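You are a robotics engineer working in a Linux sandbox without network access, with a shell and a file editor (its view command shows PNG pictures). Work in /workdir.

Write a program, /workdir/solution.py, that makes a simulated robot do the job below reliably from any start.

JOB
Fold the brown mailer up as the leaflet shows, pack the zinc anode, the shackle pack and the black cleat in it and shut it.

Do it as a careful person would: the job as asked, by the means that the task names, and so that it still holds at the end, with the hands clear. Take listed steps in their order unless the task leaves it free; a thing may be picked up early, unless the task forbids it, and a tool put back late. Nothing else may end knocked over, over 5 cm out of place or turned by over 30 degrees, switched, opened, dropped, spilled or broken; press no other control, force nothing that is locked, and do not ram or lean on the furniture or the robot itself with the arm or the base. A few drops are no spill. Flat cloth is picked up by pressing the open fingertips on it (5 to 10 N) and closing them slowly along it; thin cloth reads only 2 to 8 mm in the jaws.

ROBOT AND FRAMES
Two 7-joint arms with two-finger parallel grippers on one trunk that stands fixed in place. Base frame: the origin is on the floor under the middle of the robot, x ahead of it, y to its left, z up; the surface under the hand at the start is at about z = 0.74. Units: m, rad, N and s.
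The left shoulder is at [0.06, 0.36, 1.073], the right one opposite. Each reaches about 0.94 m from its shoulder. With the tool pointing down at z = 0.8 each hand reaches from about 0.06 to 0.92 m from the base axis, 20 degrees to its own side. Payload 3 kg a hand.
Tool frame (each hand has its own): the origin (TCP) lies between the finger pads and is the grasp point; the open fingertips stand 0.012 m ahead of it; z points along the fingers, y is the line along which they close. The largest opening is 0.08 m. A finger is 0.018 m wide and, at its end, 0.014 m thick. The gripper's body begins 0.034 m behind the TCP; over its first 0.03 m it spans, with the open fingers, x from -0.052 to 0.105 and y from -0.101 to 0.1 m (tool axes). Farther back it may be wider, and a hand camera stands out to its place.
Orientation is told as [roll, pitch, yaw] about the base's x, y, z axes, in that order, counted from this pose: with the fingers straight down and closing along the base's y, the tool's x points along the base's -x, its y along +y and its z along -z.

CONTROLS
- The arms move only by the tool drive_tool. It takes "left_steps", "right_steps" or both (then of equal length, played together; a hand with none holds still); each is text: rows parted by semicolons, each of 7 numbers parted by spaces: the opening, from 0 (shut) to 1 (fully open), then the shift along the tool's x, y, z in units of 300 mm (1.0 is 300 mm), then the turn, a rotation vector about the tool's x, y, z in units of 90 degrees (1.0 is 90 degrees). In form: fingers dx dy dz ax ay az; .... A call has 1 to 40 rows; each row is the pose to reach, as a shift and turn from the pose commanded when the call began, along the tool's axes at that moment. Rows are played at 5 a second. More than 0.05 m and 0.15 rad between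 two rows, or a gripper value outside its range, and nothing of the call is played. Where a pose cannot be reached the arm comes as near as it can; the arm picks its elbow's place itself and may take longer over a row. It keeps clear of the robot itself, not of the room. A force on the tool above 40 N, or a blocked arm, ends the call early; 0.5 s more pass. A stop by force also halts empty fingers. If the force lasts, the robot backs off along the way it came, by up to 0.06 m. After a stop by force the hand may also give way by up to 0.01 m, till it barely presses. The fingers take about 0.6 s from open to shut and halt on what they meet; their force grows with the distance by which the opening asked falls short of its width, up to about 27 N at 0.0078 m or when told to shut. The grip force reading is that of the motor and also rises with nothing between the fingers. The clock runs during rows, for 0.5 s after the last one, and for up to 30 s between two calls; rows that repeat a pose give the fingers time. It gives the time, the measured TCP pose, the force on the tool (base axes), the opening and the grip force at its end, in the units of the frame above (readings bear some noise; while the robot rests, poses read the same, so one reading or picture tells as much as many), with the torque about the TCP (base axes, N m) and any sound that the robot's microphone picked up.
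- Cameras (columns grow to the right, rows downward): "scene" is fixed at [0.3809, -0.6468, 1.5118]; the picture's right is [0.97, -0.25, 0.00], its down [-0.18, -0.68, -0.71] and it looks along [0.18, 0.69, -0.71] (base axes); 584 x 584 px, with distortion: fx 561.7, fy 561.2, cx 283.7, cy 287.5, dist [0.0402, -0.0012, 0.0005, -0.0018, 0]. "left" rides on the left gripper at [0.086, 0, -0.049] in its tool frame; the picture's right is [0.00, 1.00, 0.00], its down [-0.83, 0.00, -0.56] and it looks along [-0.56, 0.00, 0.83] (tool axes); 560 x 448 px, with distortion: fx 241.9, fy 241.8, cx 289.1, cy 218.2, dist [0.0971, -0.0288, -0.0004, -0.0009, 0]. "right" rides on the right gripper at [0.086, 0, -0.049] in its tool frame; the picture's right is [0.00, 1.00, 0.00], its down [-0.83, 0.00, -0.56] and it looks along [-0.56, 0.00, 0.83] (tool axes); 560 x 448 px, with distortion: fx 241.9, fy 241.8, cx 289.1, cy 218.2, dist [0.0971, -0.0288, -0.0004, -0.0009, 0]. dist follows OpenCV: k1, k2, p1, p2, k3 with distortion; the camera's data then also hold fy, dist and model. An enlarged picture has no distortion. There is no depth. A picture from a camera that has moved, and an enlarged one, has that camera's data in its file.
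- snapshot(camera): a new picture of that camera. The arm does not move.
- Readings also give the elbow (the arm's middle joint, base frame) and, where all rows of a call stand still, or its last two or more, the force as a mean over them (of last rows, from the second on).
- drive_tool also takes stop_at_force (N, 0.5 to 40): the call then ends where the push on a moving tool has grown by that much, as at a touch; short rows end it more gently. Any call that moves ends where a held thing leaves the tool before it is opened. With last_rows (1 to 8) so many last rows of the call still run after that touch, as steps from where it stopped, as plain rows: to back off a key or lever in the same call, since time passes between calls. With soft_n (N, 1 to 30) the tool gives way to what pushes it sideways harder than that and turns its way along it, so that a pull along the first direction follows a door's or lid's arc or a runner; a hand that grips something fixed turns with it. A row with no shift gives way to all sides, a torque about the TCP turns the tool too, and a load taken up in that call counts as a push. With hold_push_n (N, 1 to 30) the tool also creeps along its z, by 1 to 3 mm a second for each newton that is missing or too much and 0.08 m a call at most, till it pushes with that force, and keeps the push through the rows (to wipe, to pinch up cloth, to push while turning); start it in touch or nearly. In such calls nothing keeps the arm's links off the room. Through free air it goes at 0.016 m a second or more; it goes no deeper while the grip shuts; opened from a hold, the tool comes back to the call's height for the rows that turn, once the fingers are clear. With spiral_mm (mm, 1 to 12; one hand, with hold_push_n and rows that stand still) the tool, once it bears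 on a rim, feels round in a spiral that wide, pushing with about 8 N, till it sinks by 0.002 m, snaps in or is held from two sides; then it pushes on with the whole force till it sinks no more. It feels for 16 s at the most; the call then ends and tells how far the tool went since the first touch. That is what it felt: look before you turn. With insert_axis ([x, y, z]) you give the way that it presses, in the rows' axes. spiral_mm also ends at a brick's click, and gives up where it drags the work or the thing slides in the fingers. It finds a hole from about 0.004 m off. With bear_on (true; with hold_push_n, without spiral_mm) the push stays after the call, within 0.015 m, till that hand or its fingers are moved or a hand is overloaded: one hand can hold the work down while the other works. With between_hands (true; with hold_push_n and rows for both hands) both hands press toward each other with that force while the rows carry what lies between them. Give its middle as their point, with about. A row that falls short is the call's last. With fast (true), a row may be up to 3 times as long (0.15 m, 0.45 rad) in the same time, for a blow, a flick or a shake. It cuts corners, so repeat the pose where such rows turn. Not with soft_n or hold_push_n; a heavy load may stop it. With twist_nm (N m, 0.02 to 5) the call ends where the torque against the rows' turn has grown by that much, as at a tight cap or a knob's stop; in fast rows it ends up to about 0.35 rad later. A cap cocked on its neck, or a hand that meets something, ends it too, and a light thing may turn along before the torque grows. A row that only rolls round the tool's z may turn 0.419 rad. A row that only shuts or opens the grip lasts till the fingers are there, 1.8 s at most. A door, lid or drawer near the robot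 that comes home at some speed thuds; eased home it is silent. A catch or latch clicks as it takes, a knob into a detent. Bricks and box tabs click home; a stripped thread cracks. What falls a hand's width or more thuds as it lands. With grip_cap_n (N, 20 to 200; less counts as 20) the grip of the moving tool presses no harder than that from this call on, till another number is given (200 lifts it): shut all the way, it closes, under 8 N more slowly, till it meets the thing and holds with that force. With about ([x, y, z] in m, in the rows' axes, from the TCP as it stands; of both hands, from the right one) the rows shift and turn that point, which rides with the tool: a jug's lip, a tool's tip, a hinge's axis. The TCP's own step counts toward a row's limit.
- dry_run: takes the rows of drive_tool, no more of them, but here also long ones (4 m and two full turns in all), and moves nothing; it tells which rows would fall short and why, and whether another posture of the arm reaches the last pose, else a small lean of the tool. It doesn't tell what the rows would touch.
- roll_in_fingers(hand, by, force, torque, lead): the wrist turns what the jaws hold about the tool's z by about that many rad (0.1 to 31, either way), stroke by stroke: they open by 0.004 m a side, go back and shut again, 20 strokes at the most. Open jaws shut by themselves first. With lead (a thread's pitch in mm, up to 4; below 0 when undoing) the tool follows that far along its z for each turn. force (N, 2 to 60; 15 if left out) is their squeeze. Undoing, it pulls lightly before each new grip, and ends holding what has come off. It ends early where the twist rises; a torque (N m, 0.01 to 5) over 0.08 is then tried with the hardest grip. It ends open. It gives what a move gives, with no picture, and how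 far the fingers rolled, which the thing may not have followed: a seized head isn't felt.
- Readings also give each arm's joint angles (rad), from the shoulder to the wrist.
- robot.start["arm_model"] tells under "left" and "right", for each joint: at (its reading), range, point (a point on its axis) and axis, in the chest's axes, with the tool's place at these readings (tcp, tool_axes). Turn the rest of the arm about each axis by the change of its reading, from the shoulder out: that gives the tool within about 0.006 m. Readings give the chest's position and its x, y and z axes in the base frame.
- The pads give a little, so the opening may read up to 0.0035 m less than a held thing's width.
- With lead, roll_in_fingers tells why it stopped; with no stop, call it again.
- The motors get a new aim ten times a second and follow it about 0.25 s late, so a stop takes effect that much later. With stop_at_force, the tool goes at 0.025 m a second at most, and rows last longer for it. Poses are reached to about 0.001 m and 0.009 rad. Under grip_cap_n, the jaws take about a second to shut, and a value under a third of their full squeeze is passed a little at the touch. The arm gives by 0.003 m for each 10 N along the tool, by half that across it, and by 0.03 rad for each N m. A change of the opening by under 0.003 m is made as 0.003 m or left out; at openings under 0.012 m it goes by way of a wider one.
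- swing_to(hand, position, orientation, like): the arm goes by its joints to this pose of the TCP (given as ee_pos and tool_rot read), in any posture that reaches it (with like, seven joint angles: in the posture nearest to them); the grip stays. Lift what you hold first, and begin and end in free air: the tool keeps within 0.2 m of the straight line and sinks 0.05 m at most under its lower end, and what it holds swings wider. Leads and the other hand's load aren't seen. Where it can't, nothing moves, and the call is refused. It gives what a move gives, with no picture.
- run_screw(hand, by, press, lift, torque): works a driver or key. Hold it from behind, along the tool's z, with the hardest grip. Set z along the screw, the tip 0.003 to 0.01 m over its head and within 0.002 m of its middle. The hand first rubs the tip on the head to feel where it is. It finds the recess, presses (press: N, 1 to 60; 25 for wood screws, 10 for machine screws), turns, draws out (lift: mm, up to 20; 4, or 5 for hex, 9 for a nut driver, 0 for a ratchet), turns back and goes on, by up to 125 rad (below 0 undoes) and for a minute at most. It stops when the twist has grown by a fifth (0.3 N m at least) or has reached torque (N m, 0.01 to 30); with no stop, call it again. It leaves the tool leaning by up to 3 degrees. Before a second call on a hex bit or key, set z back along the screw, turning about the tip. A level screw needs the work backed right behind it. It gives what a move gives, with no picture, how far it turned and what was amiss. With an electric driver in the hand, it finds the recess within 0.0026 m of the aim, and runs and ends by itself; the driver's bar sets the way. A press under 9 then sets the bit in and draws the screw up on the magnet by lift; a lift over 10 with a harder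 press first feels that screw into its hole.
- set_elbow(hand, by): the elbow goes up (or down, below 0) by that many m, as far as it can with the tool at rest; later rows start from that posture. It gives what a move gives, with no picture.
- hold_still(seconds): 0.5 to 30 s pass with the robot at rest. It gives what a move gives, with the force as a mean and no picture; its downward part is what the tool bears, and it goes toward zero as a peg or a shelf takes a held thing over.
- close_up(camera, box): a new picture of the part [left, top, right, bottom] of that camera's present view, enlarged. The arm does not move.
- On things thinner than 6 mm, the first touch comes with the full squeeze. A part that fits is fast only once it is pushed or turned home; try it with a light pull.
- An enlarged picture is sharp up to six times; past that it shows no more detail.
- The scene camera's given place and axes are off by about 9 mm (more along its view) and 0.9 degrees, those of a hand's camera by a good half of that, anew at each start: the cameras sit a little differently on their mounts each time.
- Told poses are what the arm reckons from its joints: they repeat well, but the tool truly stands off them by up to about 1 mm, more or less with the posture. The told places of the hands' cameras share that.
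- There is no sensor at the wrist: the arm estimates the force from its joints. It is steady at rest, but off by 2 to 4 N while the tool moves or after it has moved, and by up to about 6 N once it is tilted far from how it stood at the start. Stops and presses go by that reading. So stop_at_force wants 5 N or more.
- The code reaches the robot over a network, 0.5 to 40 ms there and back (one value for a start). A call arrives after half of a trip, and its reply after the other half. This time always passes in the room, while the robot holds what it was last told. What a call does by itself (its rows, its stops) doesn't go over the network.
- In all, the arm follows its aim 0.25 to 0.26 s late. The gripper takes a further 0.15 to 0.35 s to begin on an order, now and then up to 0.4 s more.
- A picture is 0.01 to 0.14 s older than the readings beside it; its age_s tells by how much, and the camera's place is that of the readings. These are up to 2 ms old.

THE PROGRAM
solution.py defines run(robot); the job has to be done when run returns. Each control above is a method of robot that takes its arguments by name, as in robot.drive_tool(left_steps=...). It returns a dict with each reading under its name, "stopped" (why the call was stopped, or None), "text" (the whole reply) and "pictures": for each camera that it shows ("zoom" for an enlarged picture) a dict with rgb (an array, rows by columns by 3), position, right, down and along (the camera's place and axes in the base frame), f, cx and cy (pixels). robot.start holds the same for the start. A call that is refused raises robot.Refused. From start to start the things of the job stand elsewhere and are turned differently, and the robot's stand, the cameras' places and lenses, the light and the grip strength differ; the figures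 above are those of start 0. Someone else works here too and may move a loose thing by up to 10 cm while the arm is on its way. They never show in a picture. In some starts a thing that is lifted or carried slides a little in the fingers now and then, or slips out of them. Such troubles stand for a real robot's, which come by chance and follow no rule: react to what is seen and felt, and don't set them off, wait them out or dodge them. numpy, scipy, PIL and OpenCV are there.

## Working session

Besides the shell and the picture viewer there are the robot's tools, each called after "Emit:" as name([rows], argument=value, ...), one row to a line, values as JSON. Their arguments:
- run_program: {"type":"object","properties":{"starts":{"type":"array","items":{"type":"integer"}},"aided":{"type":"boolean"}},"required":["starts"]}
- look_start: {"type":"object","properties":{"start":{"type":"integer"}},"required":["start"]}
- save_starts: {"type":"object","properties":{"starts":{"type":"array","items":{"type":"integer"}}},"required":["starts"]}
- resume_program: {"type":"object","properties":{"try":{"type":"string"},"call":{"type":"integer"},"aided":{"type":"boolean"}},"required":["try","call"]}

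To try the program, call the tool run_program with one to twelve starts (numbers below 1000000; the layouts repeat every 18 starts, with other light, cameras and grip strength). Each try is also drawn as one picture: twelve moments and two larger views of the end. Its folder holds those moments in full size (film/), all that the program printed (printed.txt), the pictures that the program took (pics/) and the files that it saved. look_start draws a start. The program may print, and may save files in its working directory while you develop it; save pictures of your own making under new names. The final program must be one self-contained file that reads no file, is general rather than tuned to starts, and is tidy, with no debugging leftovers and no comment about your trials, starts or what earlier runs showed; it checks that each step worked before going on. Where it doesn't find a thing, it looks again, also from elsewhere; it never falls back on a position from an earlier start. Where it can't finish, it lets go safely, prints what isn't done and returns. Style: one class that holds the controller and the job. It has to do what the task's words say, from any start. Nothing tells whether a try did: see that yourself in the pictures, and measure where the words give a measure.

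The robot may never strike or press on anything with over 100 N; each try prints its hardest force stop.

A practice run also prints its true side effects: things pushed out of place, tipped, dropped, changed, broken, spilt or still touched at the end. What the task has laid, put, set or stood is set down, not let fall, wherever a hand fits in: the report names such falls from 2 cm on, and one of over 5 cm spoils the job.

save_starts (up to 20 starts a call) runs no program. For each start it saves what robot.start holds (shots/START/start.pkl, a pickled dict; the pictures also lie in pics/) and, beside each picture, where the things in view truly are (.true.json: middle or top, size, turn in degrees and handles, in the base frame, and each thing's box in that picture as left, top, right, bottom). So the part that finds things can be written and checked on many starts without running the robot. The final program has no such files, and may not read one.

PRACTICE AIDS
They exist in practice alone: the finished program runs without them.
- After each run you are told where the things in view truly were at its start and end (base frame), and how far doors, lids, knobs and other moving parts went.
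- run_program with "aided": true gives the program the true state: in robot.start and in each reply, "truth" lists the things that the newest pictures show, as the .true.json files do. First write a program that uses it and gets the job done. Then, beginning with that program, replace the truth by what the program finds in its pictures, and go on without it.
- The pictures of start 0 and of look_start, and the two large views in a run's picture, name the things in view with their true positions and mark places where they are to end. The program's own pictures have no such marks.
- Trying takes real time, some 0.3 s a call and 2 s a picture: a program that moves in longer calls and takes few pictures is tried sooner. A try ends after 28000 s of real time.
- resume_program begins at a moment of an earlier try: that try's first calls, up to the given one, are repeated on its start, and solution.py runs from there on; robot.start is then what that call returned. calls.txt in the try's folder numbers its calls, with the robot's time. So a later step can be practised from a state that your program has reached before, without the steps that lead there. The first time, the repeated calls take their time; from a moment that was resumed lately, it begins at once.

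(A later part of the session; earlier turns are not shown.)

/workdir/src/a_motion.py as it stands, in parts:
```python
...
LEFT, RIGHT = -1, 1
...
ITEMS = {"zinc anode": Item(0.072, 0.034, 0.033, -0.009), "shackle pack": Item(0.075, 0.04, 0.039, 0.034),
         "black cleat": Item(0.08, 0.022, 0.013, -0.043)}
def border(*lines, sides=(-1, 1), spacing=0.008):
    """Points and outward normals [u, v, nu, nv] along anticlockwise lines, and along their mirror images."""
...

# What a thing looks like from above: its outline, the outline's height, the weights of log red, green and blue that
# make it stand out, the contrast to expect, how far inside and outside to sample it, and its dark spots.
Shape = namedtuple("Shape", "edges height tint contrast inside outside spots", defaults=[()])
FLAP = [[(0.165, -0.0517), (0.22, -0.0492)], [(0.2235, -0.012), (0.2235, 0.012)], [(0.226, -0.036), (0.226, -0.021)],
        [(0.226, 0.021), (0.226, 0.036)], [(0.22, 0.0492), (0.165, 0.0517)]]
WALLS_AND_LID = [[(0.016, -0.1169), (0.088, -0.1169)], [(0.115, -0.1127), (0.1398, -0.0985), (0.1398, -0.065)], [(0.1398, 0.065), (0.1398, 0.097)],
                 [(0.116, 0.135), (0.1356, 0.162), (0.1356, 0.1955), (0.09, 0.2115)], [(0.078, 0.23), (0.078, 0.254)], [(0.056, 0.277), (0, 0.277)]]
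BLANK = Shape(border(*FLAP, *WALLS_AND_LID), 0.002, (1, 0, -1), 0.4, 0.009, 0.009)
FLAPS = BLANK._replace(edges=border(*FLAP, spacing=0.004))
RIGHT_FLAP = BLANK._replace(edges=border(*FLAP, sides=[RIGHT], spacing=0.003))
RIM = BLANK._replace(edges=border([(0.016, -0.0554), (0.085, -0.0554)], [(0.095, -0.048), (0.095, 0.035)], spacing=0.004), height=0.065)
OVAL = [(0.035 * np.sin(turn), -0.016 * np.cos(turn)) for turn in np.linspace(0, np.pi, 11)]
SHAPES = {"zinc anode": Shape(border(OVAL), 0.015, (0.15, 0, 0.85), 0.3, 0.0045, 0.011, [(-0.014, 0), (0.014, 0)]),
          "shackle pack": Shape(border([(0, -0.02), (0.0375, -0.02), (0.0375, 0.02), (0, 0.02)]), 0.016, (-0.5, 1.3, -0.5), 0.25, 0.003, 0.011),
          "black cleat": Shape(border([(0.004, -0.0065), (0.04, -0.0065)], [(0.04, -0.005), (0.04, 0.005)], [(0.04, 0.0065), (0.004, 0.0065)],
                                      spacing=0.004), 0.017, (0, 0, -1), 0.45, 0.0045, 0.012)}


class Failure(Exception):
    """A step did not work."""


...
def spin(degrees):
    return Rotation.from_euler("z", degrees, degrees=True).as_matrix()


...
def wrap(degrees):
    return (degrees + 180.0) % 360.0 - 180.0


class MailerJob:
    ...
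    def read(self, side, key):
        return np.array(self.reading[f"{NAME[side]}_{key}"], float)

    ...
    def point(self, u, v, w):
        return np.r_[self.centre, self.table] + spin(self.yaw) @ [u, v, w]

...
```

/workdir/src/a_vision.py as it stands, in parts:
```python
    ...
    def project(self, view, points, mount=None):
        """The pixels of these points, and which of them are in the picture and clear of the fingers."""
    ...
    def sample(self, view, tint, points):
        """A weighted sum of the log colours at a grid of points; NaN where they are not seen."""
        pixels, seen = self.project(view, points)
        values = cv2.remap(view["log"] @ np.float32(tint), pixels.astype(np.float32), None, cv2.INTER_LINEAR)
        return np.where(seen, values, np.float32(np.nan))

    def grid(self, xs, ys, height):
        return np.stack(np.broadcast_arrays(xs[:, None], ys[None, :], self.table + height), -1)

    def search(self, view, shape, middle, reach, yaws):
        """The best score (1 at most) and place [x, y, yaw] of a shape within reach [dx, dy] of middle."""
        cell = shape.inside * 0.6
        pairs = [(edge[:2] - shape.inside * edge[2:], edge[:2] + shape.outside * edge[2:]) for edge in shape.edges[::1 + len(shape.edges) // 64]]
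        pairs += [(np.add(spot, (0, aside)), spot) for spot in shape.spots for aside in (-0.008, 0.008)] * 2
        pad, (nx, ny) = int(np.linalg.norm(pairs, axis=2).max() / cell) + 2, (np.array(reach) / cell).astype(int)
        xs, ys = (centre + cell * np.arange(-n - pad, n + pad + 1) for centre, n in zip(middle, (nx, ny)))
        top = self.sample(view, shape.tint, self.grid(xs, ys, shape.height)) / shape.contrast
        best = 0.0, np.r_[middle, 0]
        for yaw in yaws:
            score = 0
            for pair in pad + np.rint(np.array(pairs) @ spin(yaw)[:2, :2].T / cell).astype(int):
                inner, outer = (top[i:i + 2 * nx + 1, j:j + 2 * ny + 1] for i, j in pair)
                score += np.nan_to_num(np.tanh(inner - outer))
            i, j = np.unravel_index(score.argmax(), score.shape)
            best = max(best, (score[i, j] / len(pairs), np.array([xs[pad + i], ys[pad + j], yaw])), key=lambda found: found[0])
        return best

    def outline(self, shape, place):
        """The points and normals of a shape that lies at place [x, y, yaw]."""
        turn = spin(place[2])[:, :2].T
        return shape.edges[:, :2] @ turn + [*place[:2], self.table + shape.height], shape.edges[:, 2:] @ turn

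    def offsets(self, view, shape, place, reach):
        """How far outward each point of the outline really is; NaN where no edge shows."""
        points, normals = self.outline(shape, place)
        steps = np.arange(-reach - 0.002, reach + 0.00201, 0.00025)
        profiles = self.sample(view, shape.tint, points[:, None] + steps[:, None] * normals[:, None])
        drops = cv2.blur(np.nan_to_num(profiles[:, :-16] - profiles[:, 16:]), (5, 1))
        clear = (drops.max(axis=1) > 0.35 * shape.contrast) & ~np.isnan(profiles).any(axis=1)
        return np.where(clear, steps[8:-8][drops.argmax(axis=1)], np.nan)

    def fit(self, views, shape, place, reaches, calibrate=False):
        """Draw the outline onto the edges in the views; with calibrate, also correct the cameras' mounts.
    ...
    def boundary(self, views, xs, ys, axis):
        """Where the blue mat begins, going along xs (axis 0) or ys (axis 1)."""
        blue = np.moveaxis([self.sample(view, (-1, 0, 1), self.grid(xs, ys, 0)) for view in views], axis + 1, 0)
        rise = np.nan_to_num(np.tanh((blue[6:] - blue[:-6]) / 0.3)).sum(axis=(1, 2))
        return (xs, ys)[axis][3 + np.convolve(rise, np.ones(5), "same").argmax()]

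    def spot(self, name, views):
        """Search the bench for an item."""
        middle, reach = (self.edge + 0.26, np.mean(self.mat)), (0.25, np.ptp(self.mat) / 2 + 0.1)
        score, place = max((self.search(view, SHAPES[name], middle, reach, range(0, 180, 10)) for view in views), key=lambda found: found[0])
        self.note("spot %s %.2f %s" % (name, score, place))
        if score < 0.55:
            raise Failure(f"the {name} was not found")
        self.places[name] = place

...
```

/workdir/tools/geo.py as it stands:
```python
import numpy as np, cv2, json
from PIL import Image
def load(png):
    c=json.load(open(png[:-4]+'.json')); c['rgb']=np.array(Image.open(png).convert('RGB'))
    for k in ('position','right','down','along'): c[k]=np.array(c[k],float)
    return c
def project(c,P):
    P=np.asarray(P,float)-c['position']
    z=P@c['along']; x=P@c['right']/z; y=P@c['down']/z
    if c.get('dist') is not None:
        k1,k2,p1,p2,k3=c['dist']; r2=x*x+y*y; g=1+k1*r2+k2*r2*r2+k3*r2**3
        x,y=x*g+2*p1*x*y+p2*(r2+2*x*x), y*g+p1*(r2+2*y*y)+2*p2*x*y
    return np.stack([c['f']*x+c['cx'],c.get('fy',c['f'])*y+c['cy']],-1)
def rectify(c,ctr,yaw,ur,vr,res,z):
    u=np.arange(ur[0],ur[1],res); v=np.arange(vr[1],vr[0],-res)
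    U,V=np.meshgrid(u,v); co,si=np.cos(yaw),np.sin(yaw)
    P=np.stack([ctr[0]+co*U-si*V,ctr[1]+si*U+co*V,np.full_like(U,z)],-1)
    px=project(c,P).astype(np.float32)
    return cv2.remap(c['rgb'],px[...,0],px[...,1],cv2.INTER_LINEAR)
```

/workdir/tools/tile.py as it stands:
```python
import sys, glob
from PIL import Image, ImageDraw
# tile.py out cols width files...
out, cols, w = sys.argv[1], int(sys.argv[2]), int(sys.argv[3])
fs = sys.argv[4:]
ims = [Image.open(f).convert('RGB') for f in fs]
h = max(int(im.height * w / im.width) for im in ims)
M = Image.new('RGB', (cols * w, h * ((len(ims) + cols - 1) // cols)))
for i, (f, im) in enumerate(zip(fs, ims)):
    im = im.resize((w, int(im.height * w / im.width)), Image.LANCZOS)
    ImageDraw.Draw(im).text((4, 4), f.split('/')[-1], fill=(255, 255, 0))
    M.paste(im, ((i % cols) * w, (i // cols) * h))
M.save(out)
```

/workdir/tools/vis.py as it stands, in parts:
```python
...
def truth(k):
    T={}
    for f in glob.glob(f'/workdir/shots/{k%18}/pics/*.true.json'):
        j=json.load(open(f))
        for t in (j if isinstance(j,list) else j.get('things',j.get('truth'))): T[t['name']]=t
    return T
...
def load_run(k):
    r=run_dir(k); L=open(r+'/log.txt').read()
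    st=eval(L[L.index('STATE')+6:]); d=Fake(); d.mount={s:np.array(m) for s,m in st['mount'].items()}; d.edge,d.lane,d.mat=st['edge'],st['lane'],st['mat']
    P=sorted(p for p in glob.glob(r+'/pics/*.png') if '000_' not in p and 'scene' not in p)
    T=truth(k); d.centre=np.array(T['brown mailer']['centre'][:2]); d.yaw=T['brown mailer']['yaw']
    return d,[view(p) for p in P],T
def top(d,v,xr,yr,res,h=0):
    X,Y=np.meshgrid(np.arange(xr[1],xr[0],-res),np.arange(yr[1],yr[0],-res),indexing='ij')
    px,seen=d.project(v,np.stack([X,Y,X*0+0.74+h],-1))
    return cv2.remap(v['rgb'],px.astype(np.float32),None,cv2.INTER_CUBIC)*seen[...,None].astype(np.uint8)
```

View /workdir/view/a.png

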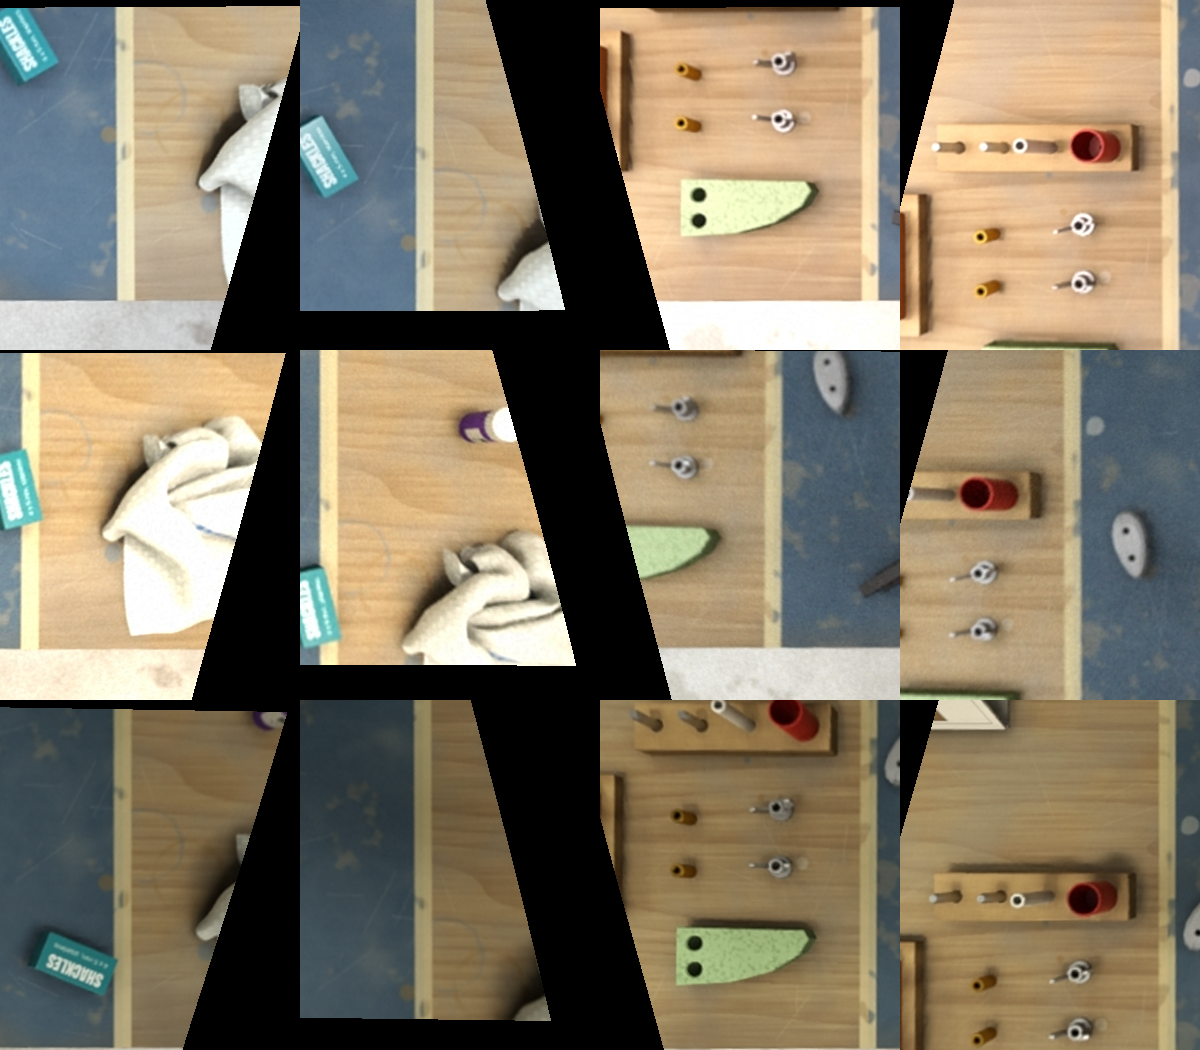

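```bash
cd /workdir; cat > /tmp/v5.py <<'EOF'
import sys; sys.path.insert(0,'/workdir/tools')
from vis import *
for k in range(18,34):
    d,V,T=load_run(k); out=[]
    for n in ITEMS:
        t=T[n]; sh=SHAPES[n]._replace(inside=0.0045); P,N=d.outline(sh,t['centre'][:2]+[t['yaw']]); r=[]
        for v in V[:12]:
            c=d.sample(v,(-1,0,1),np.stack([P-sh.inside*N]))
            if not np.isnan(c).any(): r.append(np.median(c))
        out.append('%.2f..%.2f'%(min(r),max(r)))
    mat=[np.nanpercentile(d.sample(v,(-1,0,1),d.grid(np.arange(0.43,0.7,0.005),np.arange(-0.25,0.3,0.005),0)),(10,90)) for v in V[:6]]
    print(k,out,np.round(mat,2).ravel())
EOF
python3 /tmp/v5.py
```

```text
18 ['-0.05..0.12', '0.41..0.41', '-0.08..-0.08'] [-0.43  0.36 -0.42  0.36 -0.43  0.36 -0.52  0.28 -0.55  0.23 -0.53  0.28]
19 ['0.05..0.19', '0.16..0.32', '0.05..0.08'] [-0.41  0.46 -0.38  0.44 -0.43  0.46 -0.4   0.4  -0.44  0.37 -0.43  0.38]
20 ['0.00..0.01', '0.19..0.52', '-0.04..-0.04'] [-0.61  0.24 -0.59  0.2  -0.61  0.23 -0.5   0.34 -0.52  0.3  -0.5   0.33]
21 ['0.01..0.08', '0.58..0.72', '0.03..0.15'] [-0.47  0.4  -0.49  0.38 -0.48  0.38 -0.49  0.4  -0.51  0.35 -0.49  0.37]
22 ['-0.00..0.14', '0.21..0.73', '-0.03..-0.03'] [-0.54  0.33 -0.51  0.3  -0.54  0.32 -0.47  0.35 -0.52  0.33 -0.48  0.31]
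23 ['-0.05..0.01', '0.14..0.38', '-0.04..0.09'] [-0.57  0.28 -0.56  0.26 -0.57  0.26 -0.5   0.36 -0.53  0.32 -0.5   0.34]
24 ['-0.00..0.06', '0.21..0.60', '-0.06..0.05'] [-0.53  0.31 -0.53  0.3  -0.53  0.29 -0.51  0.33 -0.53  0.3  -0.51  0.31]
25 ['-0.04..-0.01', '0.31..0.38', '-0.07..-0.06'] [-0.52  0.33 -0.51  0.32 -0.51  0.32 -0.55  0.31 -0.56  0.28 -0.54  0.3 ]
26 ['-0.07..-0.04', '0.39..0.70', '-0.10..-0.07'] [-0.58  0.29 -0.59  0.27 -0.58  0.27 -0.59  0.28 -0.61  0.24 -0.59  0.25]
27 ['-0.07..0.04', '0.43..0.94', '-0.00..0.05'] [-0.43  0.39 -0.45  0.34 -0.44  0.38 -0.44  0.38 -0.47  0.36 -0.45  0.36]
28 ['-0.01..0.00', '0.24..0.45', '-0.12..-0.05'] [-0.59  0.23 -0.6   0.22 -0.59  0.22 -0.51  0.33 -0.54  0.3  -0.51  0.3 ]
29 ['-0.03..0.08', '0.59..0.69', '-0.06..0.04'] [-0.55  0.29 -0.57  0.27 -0.56  0.27 -0.53  0.33 -0.55  0.28 -0.54  0.3 ]
30 ['-0.00..0.07', '0.00..0.68', '-0.01..0.16'] [-0.49  0.33 -0.45  0.27 -0.5   0.32 -0.44  0.35 -0.47  0.3  -0.45  0.35]
31 ['-0.03..0.04', '0.15..0.36', '-0.07..-0.06'] [-0.55  0.29 -0.57  0.26 -0.55  0.27 -0.52  0.34 -0.54  0.3  -0.52  0.33]
32 ['0.06..0.18', '0.43..0.66', '0.04..0.05'] [-0.42  0.42 -0.41  0.41 -0.42  0.41 -0.42  0.42 -0.44  0.39 -0.42  0.41]
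33 ['0.01..0.09', '0.08..0.98', '0.05..0.05'] [-0.5   0.34 -0.51  0.32 -0.5   0.32 -0.41  0.44 -0.44  0.41 -0.41  0.43]
```

```bash
cd /workdir; python3 - <<'EOF'
import re
p='src/a_motion.py'; s=open(p).read()
old=s[s.index("# What a thing looks like"):s.index("class Failure")]
new='''# What a thing looks like from above: its outline, the outline's height, the weights of log red, green and blue that
# make it stand out by about 1, the range of its log blue less log red, how far inside and outside to sample, and its holes.
Shape = namedtuple("Shape", "edges height tint blueness inside outside holes", defaults=[()])
FLAP = [[(0.165, -0.0517), (0.22, -0.0492)], [(0.2235, -0.012), (0.2235, 0.012)], [(0.226, -0.036), (0.226, -0.021)],
        [(0.226, 0.021), (0.226, 0.036)], [(0.22, 0.0492), (0.165, 0.0517)]]
WALLS_AND_LID = [[(0.016, -0.1169), (0.088, -0.1169)], [(0.115, -0.1127), (0.1398, -0.0985), (0.1398, -0.065)], [(0.1398, 0.065), (0.1398, 0.097)],
                 [(0.116, 0.135), (0.1356, 0.162), (0.1356, 0.1955), (0.09, 0.2115)], [(0.078, 0.23), (0.078, 0.254)], [(0.056, 0.277), (0, 0.277)]]
BLANK = Shape(border(*FLAP, *WALLS_AND_LID), 0.002, (2.5, 0, -2.5), (-9, 9), 0.009, 0.009)
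FLAPS = BLANK._replace(edges=border(*FLAP, spacing=0.004))
RIGHT_FLAP = BLANK._replace(edges=border(*FLAP, sides=[RIGHT], spacing=0.003))
RIM = BLANK._replace(edges=border([(0.016, -0.0554), (0.085, -0.0554)], [(0.095, -0.048), (0.095, 0.035)], spacing=0.004), height=0.065)
OVAL = [(0.034 * np.sin(turn), -0.0155 * np.cos(turn)) for turn in np.linspace(0, np.pi, 11)]
PACK = [(0, -0.02), (0.037, -0.02), (0.037, 0.02), (0, 0.02)]
BAR = [[(0.004, -0.0065), (0.039, -0.0065)], [(0.039, -0.005), (0.039, 0.005)], [(0.039, 0.0065), (0.004, 0.0065)]]
SHAPES = {"zinc anode": Shape(border(OVAL), 0.015, (0.5, 0, 3), (-0.25, 0.3), 0.0055, 0.009, [(-0.014, 0), (0.014, 0)]),
          "shackle pack": Shape(border(PACK), 0.016, (-1.7, 2.2, 2.2), (-0.2, 9), 0.0045, 0.011),
          "black cleat": Shape(border(*BAR, spacing=0.004), 0.017, (1.5, -1, -4), (-0.25, 0.25), 0.0045, 0.012)}


'''
s=s.replace(old,new); open(p,'w').write(s)
p='src/a_vision.py'; s=open(p).read()
s=s.replace('''        cell = shape.inside * 0.6
''','''        cell = shape.inside * 0.65
''')
s=s.replace('''[(np.add(spot, (0, aside)), spot) for spot in shape.spots for aside in (-0.008, 0.008)] * 2''','''[(np.add(hole, (0, aside)), hole) for hole in shape.holes for aside in (-0.008, 0.008)] * 2''')
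s=s.replace('''        top = self.sample(view, shape.tint, self.grid(xs, ys, shape.height)) / shape.contrast
''','''        top, blueness = (self.sample(view, tint, self.grid(xs, ys, shape.height)) for tint in (shape.tint, (-1, 0, 1)))
        own = np.where(np.clip(blueness, *shape.blueness) == blueness, top, np.float32(np.nan))
''')
s=s.replace('''                inner, outer = (top[i:i + 2 * nx + 1, j:j + 2 * ny + 1] for i, j in pair)
                score += np.nan_to_num(np.tanh(inner - outer))''','''                inner, outer = (values[i:i + 2 * nx + 1, j:j + 2 * ny + 1] for values, (i, j) in zip((own, top), pair))
                score += cv2.patchNaNs(np.tanh(inner - outer), 0)''')
s=s.replace("drops.max(axis=1) > 0.35 * shape.contrast","drops.max(axis=1) > 0.35")
open(p,'w').write(s)
EOF
cat > /tmp/v6.py <<'EOF'
import sys; sys.path.insert(0,'/workdir/tools')
from vis import *
import copy
names=[list(ITEMS)[int(c)] for c in sys.argv[1]]
def hide(d,v,t):
    v=dict(v); m=np.zeros(v['log'].shape[:2],np.uint8)
    P=np.array([(a*0.042,b*0.022,h) for a in (-1,1) for b in (-1,1) for h in (0,0.017)])@spin(t['yaw']).T+[*t['centre'][:2],0.74]
    cv2.fillConvexPoly(m,cv2.convexHull(d.project(v,P)[0].astype(np.int32)),1)
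    v['log']=np.where(m[...,None]>0,np.float32(np.nan),v['log']); return v
for k in range(18,34):
    d,V,T=load_run(k); out=[]; t0=time.time()
    if k==25: d.edge=0.378
    for n in names:
        t=T[n]; sh=SHAPES[n]; i=list(ITEMS).index(n); c=np.array(t['centre'][:2])
        middle, reach = (d.edge + 0.26, np.mean(d.mat)), (0.25, np.ptp(d.mat) / 2 + 0.1)
        tr=max((d.search(v,sh,c,(0.03,0.03),range(0,180,10)) for v in V[:6]),key=lambda f:f[0])
        fa=max((d.search(hide(d,v,t),sh,middle,reach,range(0,180,10)) for v in V[:6]),key=lambda f:f[0])
        s='%.2f (%.0f %.0f %.0f) F%.2f(%.2f %.2f)'%(tr[0],*((tr[1][:2]-c)*1e3),wrap(2*(tr[1][2]-t['yaw']))/2,fa[0],fa[1][0]-d.edge,fa[1][1]-np.mean(d.mat))
        if k>=22:
          for v in V[6+2*i:8+2*i]:
            if not d.project(v,np.r_[c,0.75][None])[1][0]: continue
            sc,p=d.search(v,sh,c+0.001,(0.13,0.13),range(0,180,6)); q,p=d.fit([v],sh,p,(0.005,0.003))
            s+=' H%.2f/%.2f(%.1f %.1f %.0f)'%(sc,q,*((p[:2]-c)*1e3@spin(t['yaw'])[:2,:2]),wrap(2*(p[2]-t['yaw']))/2)
        out.append(s)
    print(k,' | '.join(out),flush=True)
EOF
(time python3 /tmp/v6.py 2) > /tmp/o2 2>&1 & (python3 /tmp/v6.py 01) > /tmp/o01 2>&1; wait; cat /tmp/o01 /tmp/o2
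```

```text
18 0.94 (0 -4 9) F0.64(0.27 -0.26) | 0.93 (0 0 0) F0.63(0.50 0.10)
19 0.95 (0 0 -2) F0.65(0.22 -0.25) | 0.92 (0 3 3) F0.67(0.48 0.17)
20 0.96 (0 0 8) F0.62(0.49 -0.05) | 0.93 (0 3 -4) F0.62(0.47 0.06)
21 0.96 (4 0 -2) F0.58(0.51 -0.06) | 0.93 (0 3 -5) F0.54(0.10 0.47)
22 0.94 (0 0 -6) F0.64(0.19 -0.32) H0.96/0.90(-1.2 0.9 -1) H0.95/0.90(-1.3 1.2 -0) | 0.92 (0 3 -4) F0.57(0.51 -0.05) H0.89/1.00(-0.6 -0.6 -0) H0.90/1.00(-1.4 -0.3 -0)
23 0.96 (0 0 1) F0.77(0.34 -0.27) H0.95/1.00(-0.6 0.4 1) H0.95/0.90(-1.1 0.8 0) | 0.95 (0 0 -2) F0.61(0.47 0.10) H0.96/1.00(1.9 0.3 1) H0.96/1.00(2.6 0.0 1)
24 0.96 (0 -4 -2) F0.59(0.46 -0.17) H0.97/1.00(-2.7 1.0 1) H0.96/0.90(-3.5 0.7 0) | 0.98 (0 3 2) F0.62(0.49 0.13) H0.98/1.00(-0.8 1.3 -0) H0.98/1.00(-1.1 1.1 -0)
25 0.86 (0 -7 6) F0.64(0.33 -0.30) H0.89/0.95(-5.6 -0.2 -1) H0.87/1.00(-5.7 -0.2 -1) | 0.93 (-3 0 4) F0.59(0.50 0.03) H0.95/1.00(0.7 0.7 -0) H0.95/1.00(0.7 0.6 -0)
26 0.96 (-4 0 0) F0.61(0.48 0.12) H0.97/1.00(-1.0 -1.3 -0) H0.96/1.00(-0.2 -1.6 -1) | 0.94 (0 6 2) F0.63(0.49 0.19) H0.93/1.00(1.1 1.3 -0) H0.92/1.00(1.5 1.6 -0)
27 0.84 (0 -4 3) F0.61(0.50 0.00) H0.87/0.90(0.3 -0.5 3) H0.86/0.90(0.4 -0.5 2) | 0.97 (3 3 -6) F0.61(0.51 -0.00) H0.92/1.00(0.6 -0.9 -1) H0.94/1.00(0.7 -0.9 -1)
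28 0.97 (0 0 -1) F0.58(0.51 -0.01) H0.97/1.00(-1.9 -1.2 0) H0.96/0.95(-1.6 -1.6 -0) | 0.93 (0 3 -1) F0.65(0.51 0.09) H0.93/1.00(-0.7 0.1 -0) H0.93/1.00(-0.7 0.0 -0)
29 0.98 (0 0 -4) F0.59(0.47 0.09) H0.96/1.00(0.5 -1.0 -0) H0.96/0.95(1.5 -0.7 -1) | 0.96 (0 0 -3) F0.60(0.49 0.08) H0.95/1.00(0.6 -0.6 0) H0.95/1.00(1.4 -0.3 1)
30 0.92 (0 0 -5) F0.59(0.50 -0.06) H0.93/1.00(-0.7 2.6 -1) H0.92/1.00(-0.1 2.7 -1) | 0.90 (-3 3 1) F0.64(0.50 0.04) H0.82/1.00(-1.5 1.0 0) H0.82/1.00(-1.3 1.3 1)
31 0.87 (4 0 -5) F0.75(0.32 -0.30) H0.88/0.90(1.8 -0.5 1) H0.88/0.90(2.0 -0.8 0) | 0.95 (-3 3 0) F0.65(0.49 0.04) H0.95/1.00(0.7 1.1 -1) H0.95/1.00(1.4 1.0 -1)
32 0.93 (-4 -4 0) F0.61(0.10 -0.30) H0.96/1.00(-1.3 -0.1 0) | 0.94 (0 3 -3) F0.67(0.50 -0.05)
33 0.94 (0 0 -1) F0.62(0.50 -0.08) H0.97/1.00(-1.2 -1.5 -1) H0.97/1.00(-1.4 -1.8 -1) | 0.96 (0 0 0) F0.63(0.49 0.14) H0.94/1.00(-0.0 1.7 -0) H0.94/1.00(-0.3 1.5 -0)
18 0.93 (3 -6 0) F0.64(0.39 0.24)
19 0.94 (0 0 -3) F0.67(0.17 0.32)
20 0.90 (0 -3 -2) F0.78(0.28 0.29)
21 0.93 (3 -3 4) F0.71(0.10 0.18)
22 0.94 (0 -3 -1) F0.74(0.20 0.23) H0.91/0.45(-2.2 -1.1 0) H0.92/0.50(-2.5 -1.3 0)
23 0.97 (-6 -15 -4) F0.68(0.39 0.15) H0.94/0.47(-0.9 2.0 -0) H0.94/0.47(-0.9 2.0 0)
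24 0.95 (-3 -9 -1) F0.72(0.43 -0.06) H0.90/0.38(2.3 -0.6 -1) H0.91/0.45(2.6 -1.9 0)
25 0.96 (0 -12 4) F0.68(0.25 0.25) H0.88/0.40(0.5 -2.5 -0) H0.90/0.47(1.5 -2.2 0)
26 0.99 (9 -12 -1) F0.78(0.30 0.30) H0.97/0.47(1.4 -1.2 -0) H0.97/0.47(2.4 -0.6 -0)
27 0.94 (0 -6 -4) F0.77(0.14 0.35) H0.92/0.45(2.1 -0.5 -0) H0.92/0.42(1.8 -0.6 -1)
28 0.97 (6 -6 2) F0.75(0.17 -0.32) H0.93/0.50(0.8 1.5 -0) H0.91/0.50(0.4 1.5 1)
29 0.98 (-6 -12 -6) F0.68(0.27 0.21) H0.93/0.40(-2.2 0.0 -1) H0.93/0.40(-2.8 0.6 0)
30 0.96 (-3 0 5) F0.66(0.06 0.20) H0.93/0.30(-1.3 -2.4 0) H0.91/0.35(-1.9 -2.5 1)
31 0.95 (-3 -9 1) F0.71(0.46 -0.02) H0.93/0.40(-1.9 2.6 -1) H0.93/0.42(-2.0 2.5 -0)
32 0.94 (0 -9 -2) F0.59(0.01 -0.21)
33 0.87 (-3 -3 -4) F0.54(0.01 0.20) H0.92/0.45(1.0 -0.6 0)

real	0m28.114s
user	0m26.754s
sys	0m1.176s
```

```bash
cd /workdir; cat > /tmp/v7.py <<'EOF'
import sys; sys.path.insert(0,'/workdir/tools')
from vis import *
ims=[]
for k in range(18,34):
    d,V,T=load_run(k)
    if k==25: d.edge=0.378
    r=0.0025; m=np.mean(d.mat)
    a=[top(d,v,(d.edge+0.25,d.edge+0.55),(m-0.4,m+0.4),r)[:120,:320] for v in (V[2],V[5],V[1])]
    im=np.where(a[0].sum(2,keepdims=True)>0,a[0],np.where(a[1].sum(2,keepdims=True)>0,a[1],a[2])).copy()
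    im[int((0.55-0.40)/r),::3]=(255,0,0); im[int((0.55-0.45)/r),::3]=(0,255,0)
    cv2.putText(im,str(k%18),(3,14),0,0.5,(255,255,0),1); ims.append(im)
    print(k%18,d.edge,T.get('mailer leaflet',{}).get('centre'),T.get('mailer leaflet',{}).get('yaw'),T.get('mailer leaflet',{}).get('size'))
Image.fromarray(np.vstack([np.hstack(ims[i:i+4]) for i in range(0,16,4)])).save('/workdir/view/a.png')
EOF
python3 /tmp/v7.py
```

```text
0 0.3780000000000001 None None None
1 0.42800000000000016 None None None
2 0.3790000000000001 None None None
3 0.279 None None None
4 0.32700000000000007 None None None
5 0.32700000000000007 None None None
6 0.32800000000000007 None None None
7 0.378 None None None
8 0.32700000000000007 None None None
9 0.32800000000000007 None None None
10 0.3780000000000001 None None None
11 0.32700000000000007 None None None
12 0.42800000000000016 None None None
13 0.3790000000000001 None None None
14 0.42700000000000016 None None None
15 0.3780000000000001 None None None
```

View /workdir/view/a.png

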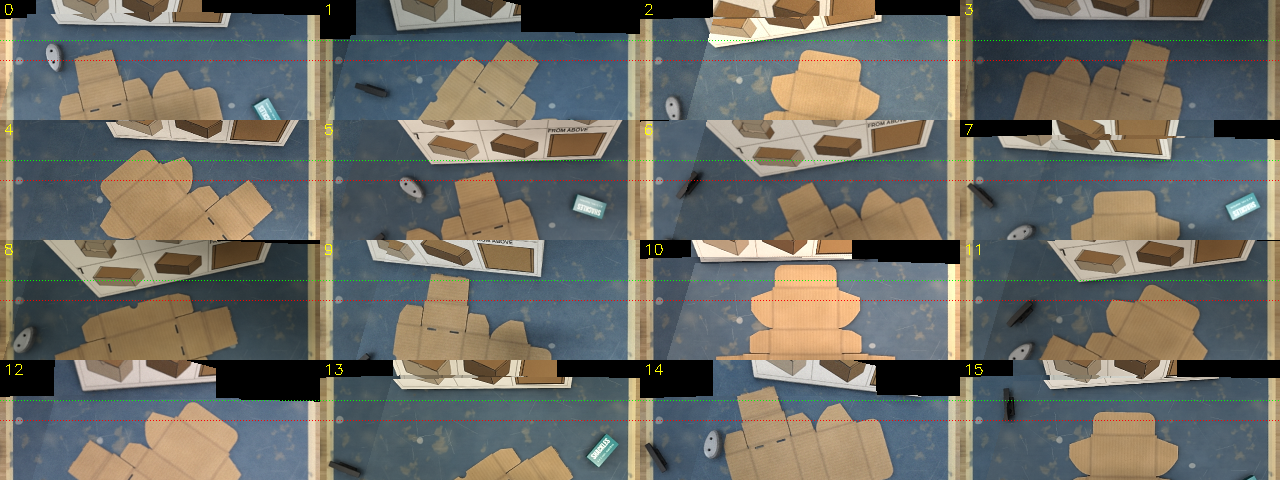

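```bash
cd /workdir; ls runs/050_start21/film | head -3; python3 tools/tile.py view/a.png 3 560 runs/050_start21/pics/000_scene.png runs/050_start21/pics/005_right.png runs/050_start21/film/$(ls runs/050_start21/film | head -1); grep -n "STAND\|stand" old/*/*.py tools/*.py | head -20; cat /tmp/t14.py
```

```text
00_0s.png
01_7s.png
02_14s.png
old/src_1200/a_motion.py:13:STAND = 0.17
old/src_1200/b_fold.py:7:        return np.array([max(STAND + 0.04, self.edge - 0.07) - nearest, y])
old/src_1200/b_fold.py:69:        """Turn the mailer on the bench by its standing front wall, taking a new grip where the wrist runs out."""
old/src_1200/b_fold.py:205:        """The jaws on the lid's upper corner, with the back wall standing at this angle."""
old/src_1200/b_fold.py:210:        """Change the grip from the front wall to the lid, and stand the back wall upright with it."""
tools/fake.py:1:"""Offline stand-in: runs the job's motion code on the kinematic model and lists near misses."""
tools/fake.py:64:                    if d < 0.012: flag('%s.%s-stand' % (h[0], k), d, i)
tools/model.py:89:            if st < 0.015: out.append('%s.%s-stand %.0f' % (h[0], k, 1e3 * st))
import sys; sys.path.insert(0,'/workdir/tools')
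from fake import *
d=Fake(0.3,0); d.look=lambda side,*p: d.go(side,*p)
d.move({side: d.rest(side) for side in NAME}); d.tour(); print(d.robot.t)
```

View /workdir/view/a.png

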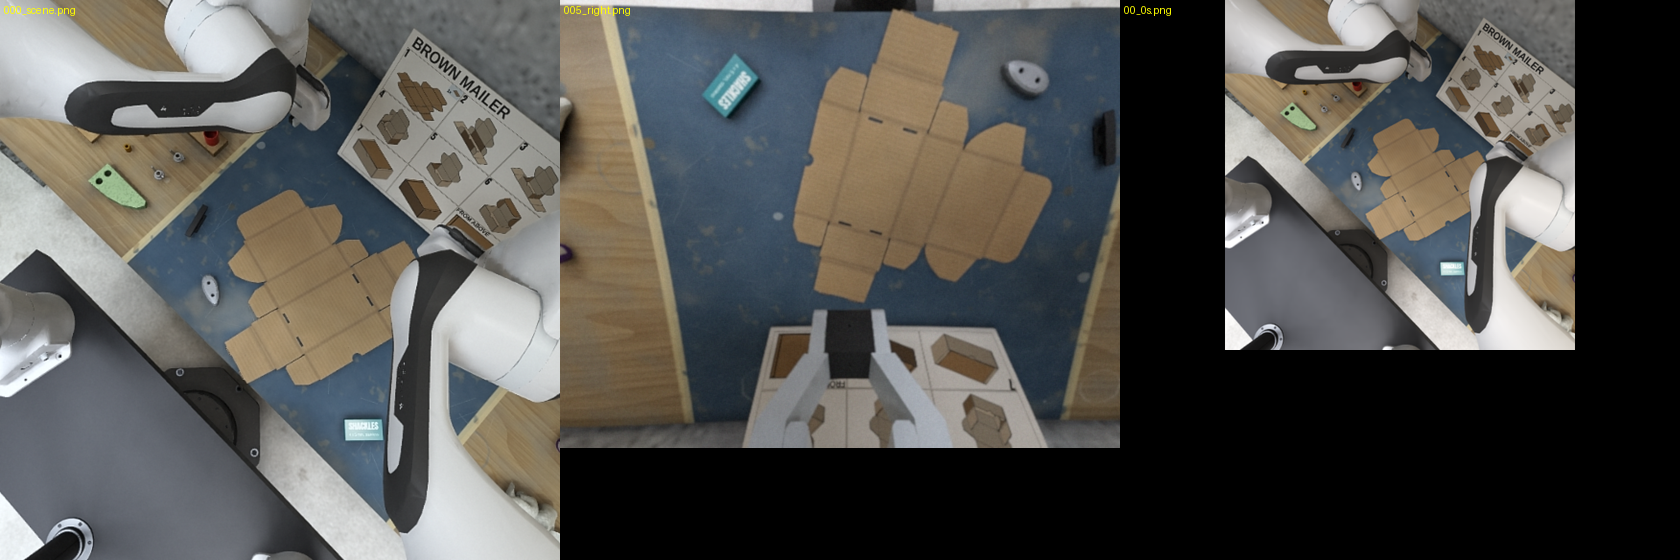

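```bash
cd /workdir; python3 - <<'EOF'
p='src/a_vision.py'; s=open(p).read()
s=s.replace("for aside in (-0.008, 0.008)] * 2","for aside in (-0.008, 0.008)] * 4")
s=s.replace('''        blue = np.moveaxis([self.sample(view, (-1, 0, 1), self.grid(xs, ys, 0)) for view in views], axis + 1, 0)
''','''        points = self.grid(xs, ys, 0)
        points[(np.abs((points - self.point(0, 0.08, 0)) @ spin(self.yaw)) < [0.235, 0.205, 1]).all(axis=-1)] = 0
        blue = np.moveaxis([self.sample(view, (-1, 0, 1), points) for view in views], axis + 1, 0)
''')
s=s.replace("if score < 0.55:\n            raise Failure(f\"the {name} was not found\")","if score < 0.65:\n            raise Failure(f\"the {name} was not found\")")
open(p,'w').write(s)
EOF
cat > /tmp/v8.py <<'EOF'
import sys; sys.path.insert(0,'/workdir/tools')
from vis import *
for k in range(18,34):
    d,V,T=load_run(k); V=V[:6]
    print(d.project(V[0],np.zeros((1,3)))[1],end=' ')
    e=d.boundary(V, np.arange(0.24, 0.55, 0.001), np.arange(-0.35, 0.45, 0.004), 0)
    xs = e + np.arange(0.02, 0.38, 0.004)
    print(k,round(e,3),np.round([d.boundary(V, xs, -side * np.arange(0.62, 0.15, -0.002), 1) for side in (RIGHT, LEFT)],3),np.round(d.mat,3))
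for k in (16,17): print({n:t['centre'] for n,t in truth(k).items() if 'cup' in n or n in ITEMS})
EOF
python3 /tmp/v8.py; sed -n 1,70p tools/model.py
```

```text
[ True] 18 0.378 [-0.408  0.326] [-0.408  0.326]
[ True] 19 0.428 [-0.406  0.328] [-0.406  0.328]
[ True] 20 0.379 [-0.31  0.43] [-0.31  0.43]
[ True] 21 0.28 [-0.406  0.328] [-0.406  0.328]
[ True] 22 0.327 [-0.358  0.38 ] [-0.358  0.38 ]
[ True] 23 0.329 [-0.358  0.378] [-0.358  0.378]
[ True] 24 0.329 [-0.308  0.426] [-0.308  0.426]
[ True] 25 0.38 [-0.258  0.474] [-0.258  0.474]
[ True] 26 0.328 [-0.406  0.33 ] [-0.406  0.33 ]
[ True] 27 0.328 [-0.31   0.428] [-0.31   0.428]
[ True] 28 0.378 [-0.356  0.38 ] [-0.356  0.38 ]
[ True] 29 0.327 [-0.358  0.378] [-0.358  0.378]
[ True] 30 0.428 [-0.356  0.382] [-0.356  0.382]
[ True] 31 0.38 [-0.306  0.43 ] [-0.306  0.43 ]
[ True] 32 0.427 [-0.308  0.428] [-0.308  0.428]
[ True] 33 0.378 [-0.358  0.38 ] [-0.358  0.38 ]
{'zinc anode': [0.696, 0.234, 0.748], 'shackle pack': [0.526, -0.354, 0.748], 'black cleat': [0.597, 0.279, 0.748], 'red pouring cup': [0.755, 0.398, 0.77]}
{'zinc anode': [0.549, 0.231, 0.748], 'shackle pack': [0.579, -0.315, 0.748], 'black cleat': [0.744, 0.142, 0.748]}
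"""Offline clearance model. World = base frame. Box frame: (c, M) with c on the table."""
import sys; sys.path.insert(0, '/workdir/tools')
import numpy as np, cv2
from kin import ARM, rodr
from scipy.spatial import cKDTree
R0 = np.diag([-1.0, 1.0, -1.0])
def unit(v): v = np.array(v, float); return v / np.linalg.norm(v)
def rot(axis, deg): return rodr(unit(axis), np.radians(deg))
def frame(z, x):
    z = unit(z); x = np.array(x, float); x = unit(x - z * (x @ z))
    return np.stack([x, np.cross(z, x), z], 1)
def boxpts(x, y, z, d=0.004):
    g = [np.linspace(a, b, max(2, int(np.ceil(abs(b - a) / d)) + 1)) for a, b in (x, y, z)]
    X, Y, Z = np.meshgrid(*g, indexing='ij')
    m = np.zeros(X.shape, bool); m[[0, -1]] = 1; m[:, [0, -1]] = 1; m[:, :, [0, -1]] = 1
    return np.stack([X[m], Y[m], Z[m]], 1)
def cyl(r, z0, z1, d=0.005):
    a, z = np.meshgrid(np.arange(0, 6.283, d / r), np.arange(z0, z1 + 1e-6, d))
    return np.stack([r * np.cos(a).ravel(), r * np.sin(a).ravel(), z.ravel()], 1)
def taper(P, axis, z0, z1, s0, s1):
    P = P.copy(); P[:, axis] *= np.interp(P[:, 2], [z0, z1], [s0, s1]); return P
FIXED = {
    'body': taper(boxpts((-1e-3, 1e-3), (-0.103, 0.103), (-0.10, -0.034), 0.004)[:0], 0, 0, 1, 1, 1),
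    'block': boxpts((-0.052, -0.028), (-0.015, 0.015), (-0.083, -0.043)),
    'cam': np.r_[boxpts((0.078, 0.112), (-0.014, 0.014), (-0.081, -0.046)), np.linspace([0.03, 0, -0.09], [0.09, 0, -0.07], 15)],
    'l7': np.r_[cyl(0.044, -0.155, -0.10), boxpts((-0.022, 0.022), (-0.09, 0.09), (-0.135, -0.105), 0.006)],
    'l6': cyl(0.046, -0.29, -0.155, 0.008),
}
FIXED['body'] = taper(boxpts((-0.032, 0.032), (-0.103, 0.103), (-0.10, -0.034)), 0, -0.075, -0.034, 1, 0.018 / 0.032)
def hand(g):
    out = dict(FIXED); f = boxpts((-0.009, 0.009), (0, 0.0135), (-0.034, 0.012), 0.002)
    f = taper(f, 1, -0.021, -0.005, 0.025 / 0.0135, 1); f[:, 1] += g * 0.04
    f = np.r_[f, f * [1, -1, 1]]
    out['tip'] = f[f[:, 2] > -0.005]; out['fing'] = f[f[:, 2] <= -0.005]
    return out
def sphere(c, r, n=150):
    i = np.arange(n) + 0.5; ph = np.arccos(1 - 2 * i / n); th = np.pi * (1 + 5 ** 0.5) * i
    return c + r * np.stack([np.cos(th) * np.sin(ph), np.sin(th) * np.sin(ph), np.cos(ph)], 1)
def capsule(a, b, r):
    return np.concatenate([sphere(p, r) for p in np.linspace(a, b, max(2, int(np.linalg.norm(b - a) / 0.025)))])
def world(h, p, R, g, q=None):
    out = {k: v @ R.T + p for k, v in hand(g).items()}
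    if q is not None:
        _, _, P, A = ARM[h].fk(q)
        w = P[5]; fa = unit(P[3] - w); a5 = A[4] * np.sign(A[4] @ fa)
        out['wrist'] = np.r_[capsule(w - 0.075 * A[5], w + 0.075 * A[5], 0.055), capsule(w, P[6] - R[:, 2] * 0.107, 0.05)]
        out['fore'] = np.r_[capsule(w + 0.08 * A[5], w + 0.2 * a5 + 0.06 * A[5], 0.035), capsule(w - 0.08 * A[5], w + 0.2 * a5 - 0.06 * A[5], 0.035), capsule(w + 0.22 * a5, w + 0.384 * a5, 0.06), sphere(P[3], 0.085)]
    return out
T = 0.0028
def mir(p): return p + [(-a, b) for a, b in p[::-1]]
def panels(a):
    """name -> (origin, e1 along the crease, e2 away from it, polygon) in the box frame; a: hinge angles"""
    U, V, Z = np.eye(3); out = {}
    def add(name, o, e1, e2, n, poly):
        t = np.radians(a.get(name, 0)); d = e2 * np.cos(t) + n * np.sin(t); m = n * np.cos(t) - e2 * np.sin(t)
        out[name] = (o, e1, d, np.array(poly, float)); return o, e1, d, m
    o0 = Z * T / 2
    out['base'] = (o0, U, V, np.array(mir([(0.0935, -0.054), (0.0935, 0.054)])))
    for nm, sv in (('F', -1), ('B', 1)):
        o, e1, d, m = add(nm + 'w', o0 + sv * 0.054 * V, U, sv * V, Z, mir([(0.09, 0), (0.09, 0.0625)]))
        for sn, su in (('L', -1), ('R', 1)):
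            add(sn + nm + 'e', o + su * 0.09 * U, d, su * U, m, [(0.003, 0), (0.003, 0.047), (0.006, 0.05), (0.043, 0.05), (0.058, 0.025), (0.059, 0)])
    o, e1, d, m = add('lid', o + 0.0625 * d, U, d, m, mir([(0.082, 0), (0.082, 0.1055)]))
    add('tuck', o + 0.1055 * d, U, d, m, mir([(0.076, 0), (0.076, 0.04), (0.07, 0.051), (0.058, 0.055)]))
    for sn, su in (('L', -1), ('R', 1)):
        add(sn + 'lidwg', o + su * 0.082 * U, d, su * U, m, [(0.003, 0), (0.008, 0.017), (0.02, 0.033), (0.047, 0.053), (0.08, 0.053), (0.1, 0)])
    for sn, su in (('L', -1), ('R', 1)):
        o, e1, d, m = add(sn + 'ow', o0 + su * 0.0935 * U, V, su * U, Z, mir([(0.055, 0), (0.055, 0.0625)]))
        o, e1, d, m = add(sn + 'wt', o + 0.0625 * d, V, d, m, mir([(0.051, 0), (0.051, 0.007)]))
        add(sn + 'iw', o + 0.007 * d, V, d, m, mir([(0.051, 0), (0.049, 0.0605)]))
```

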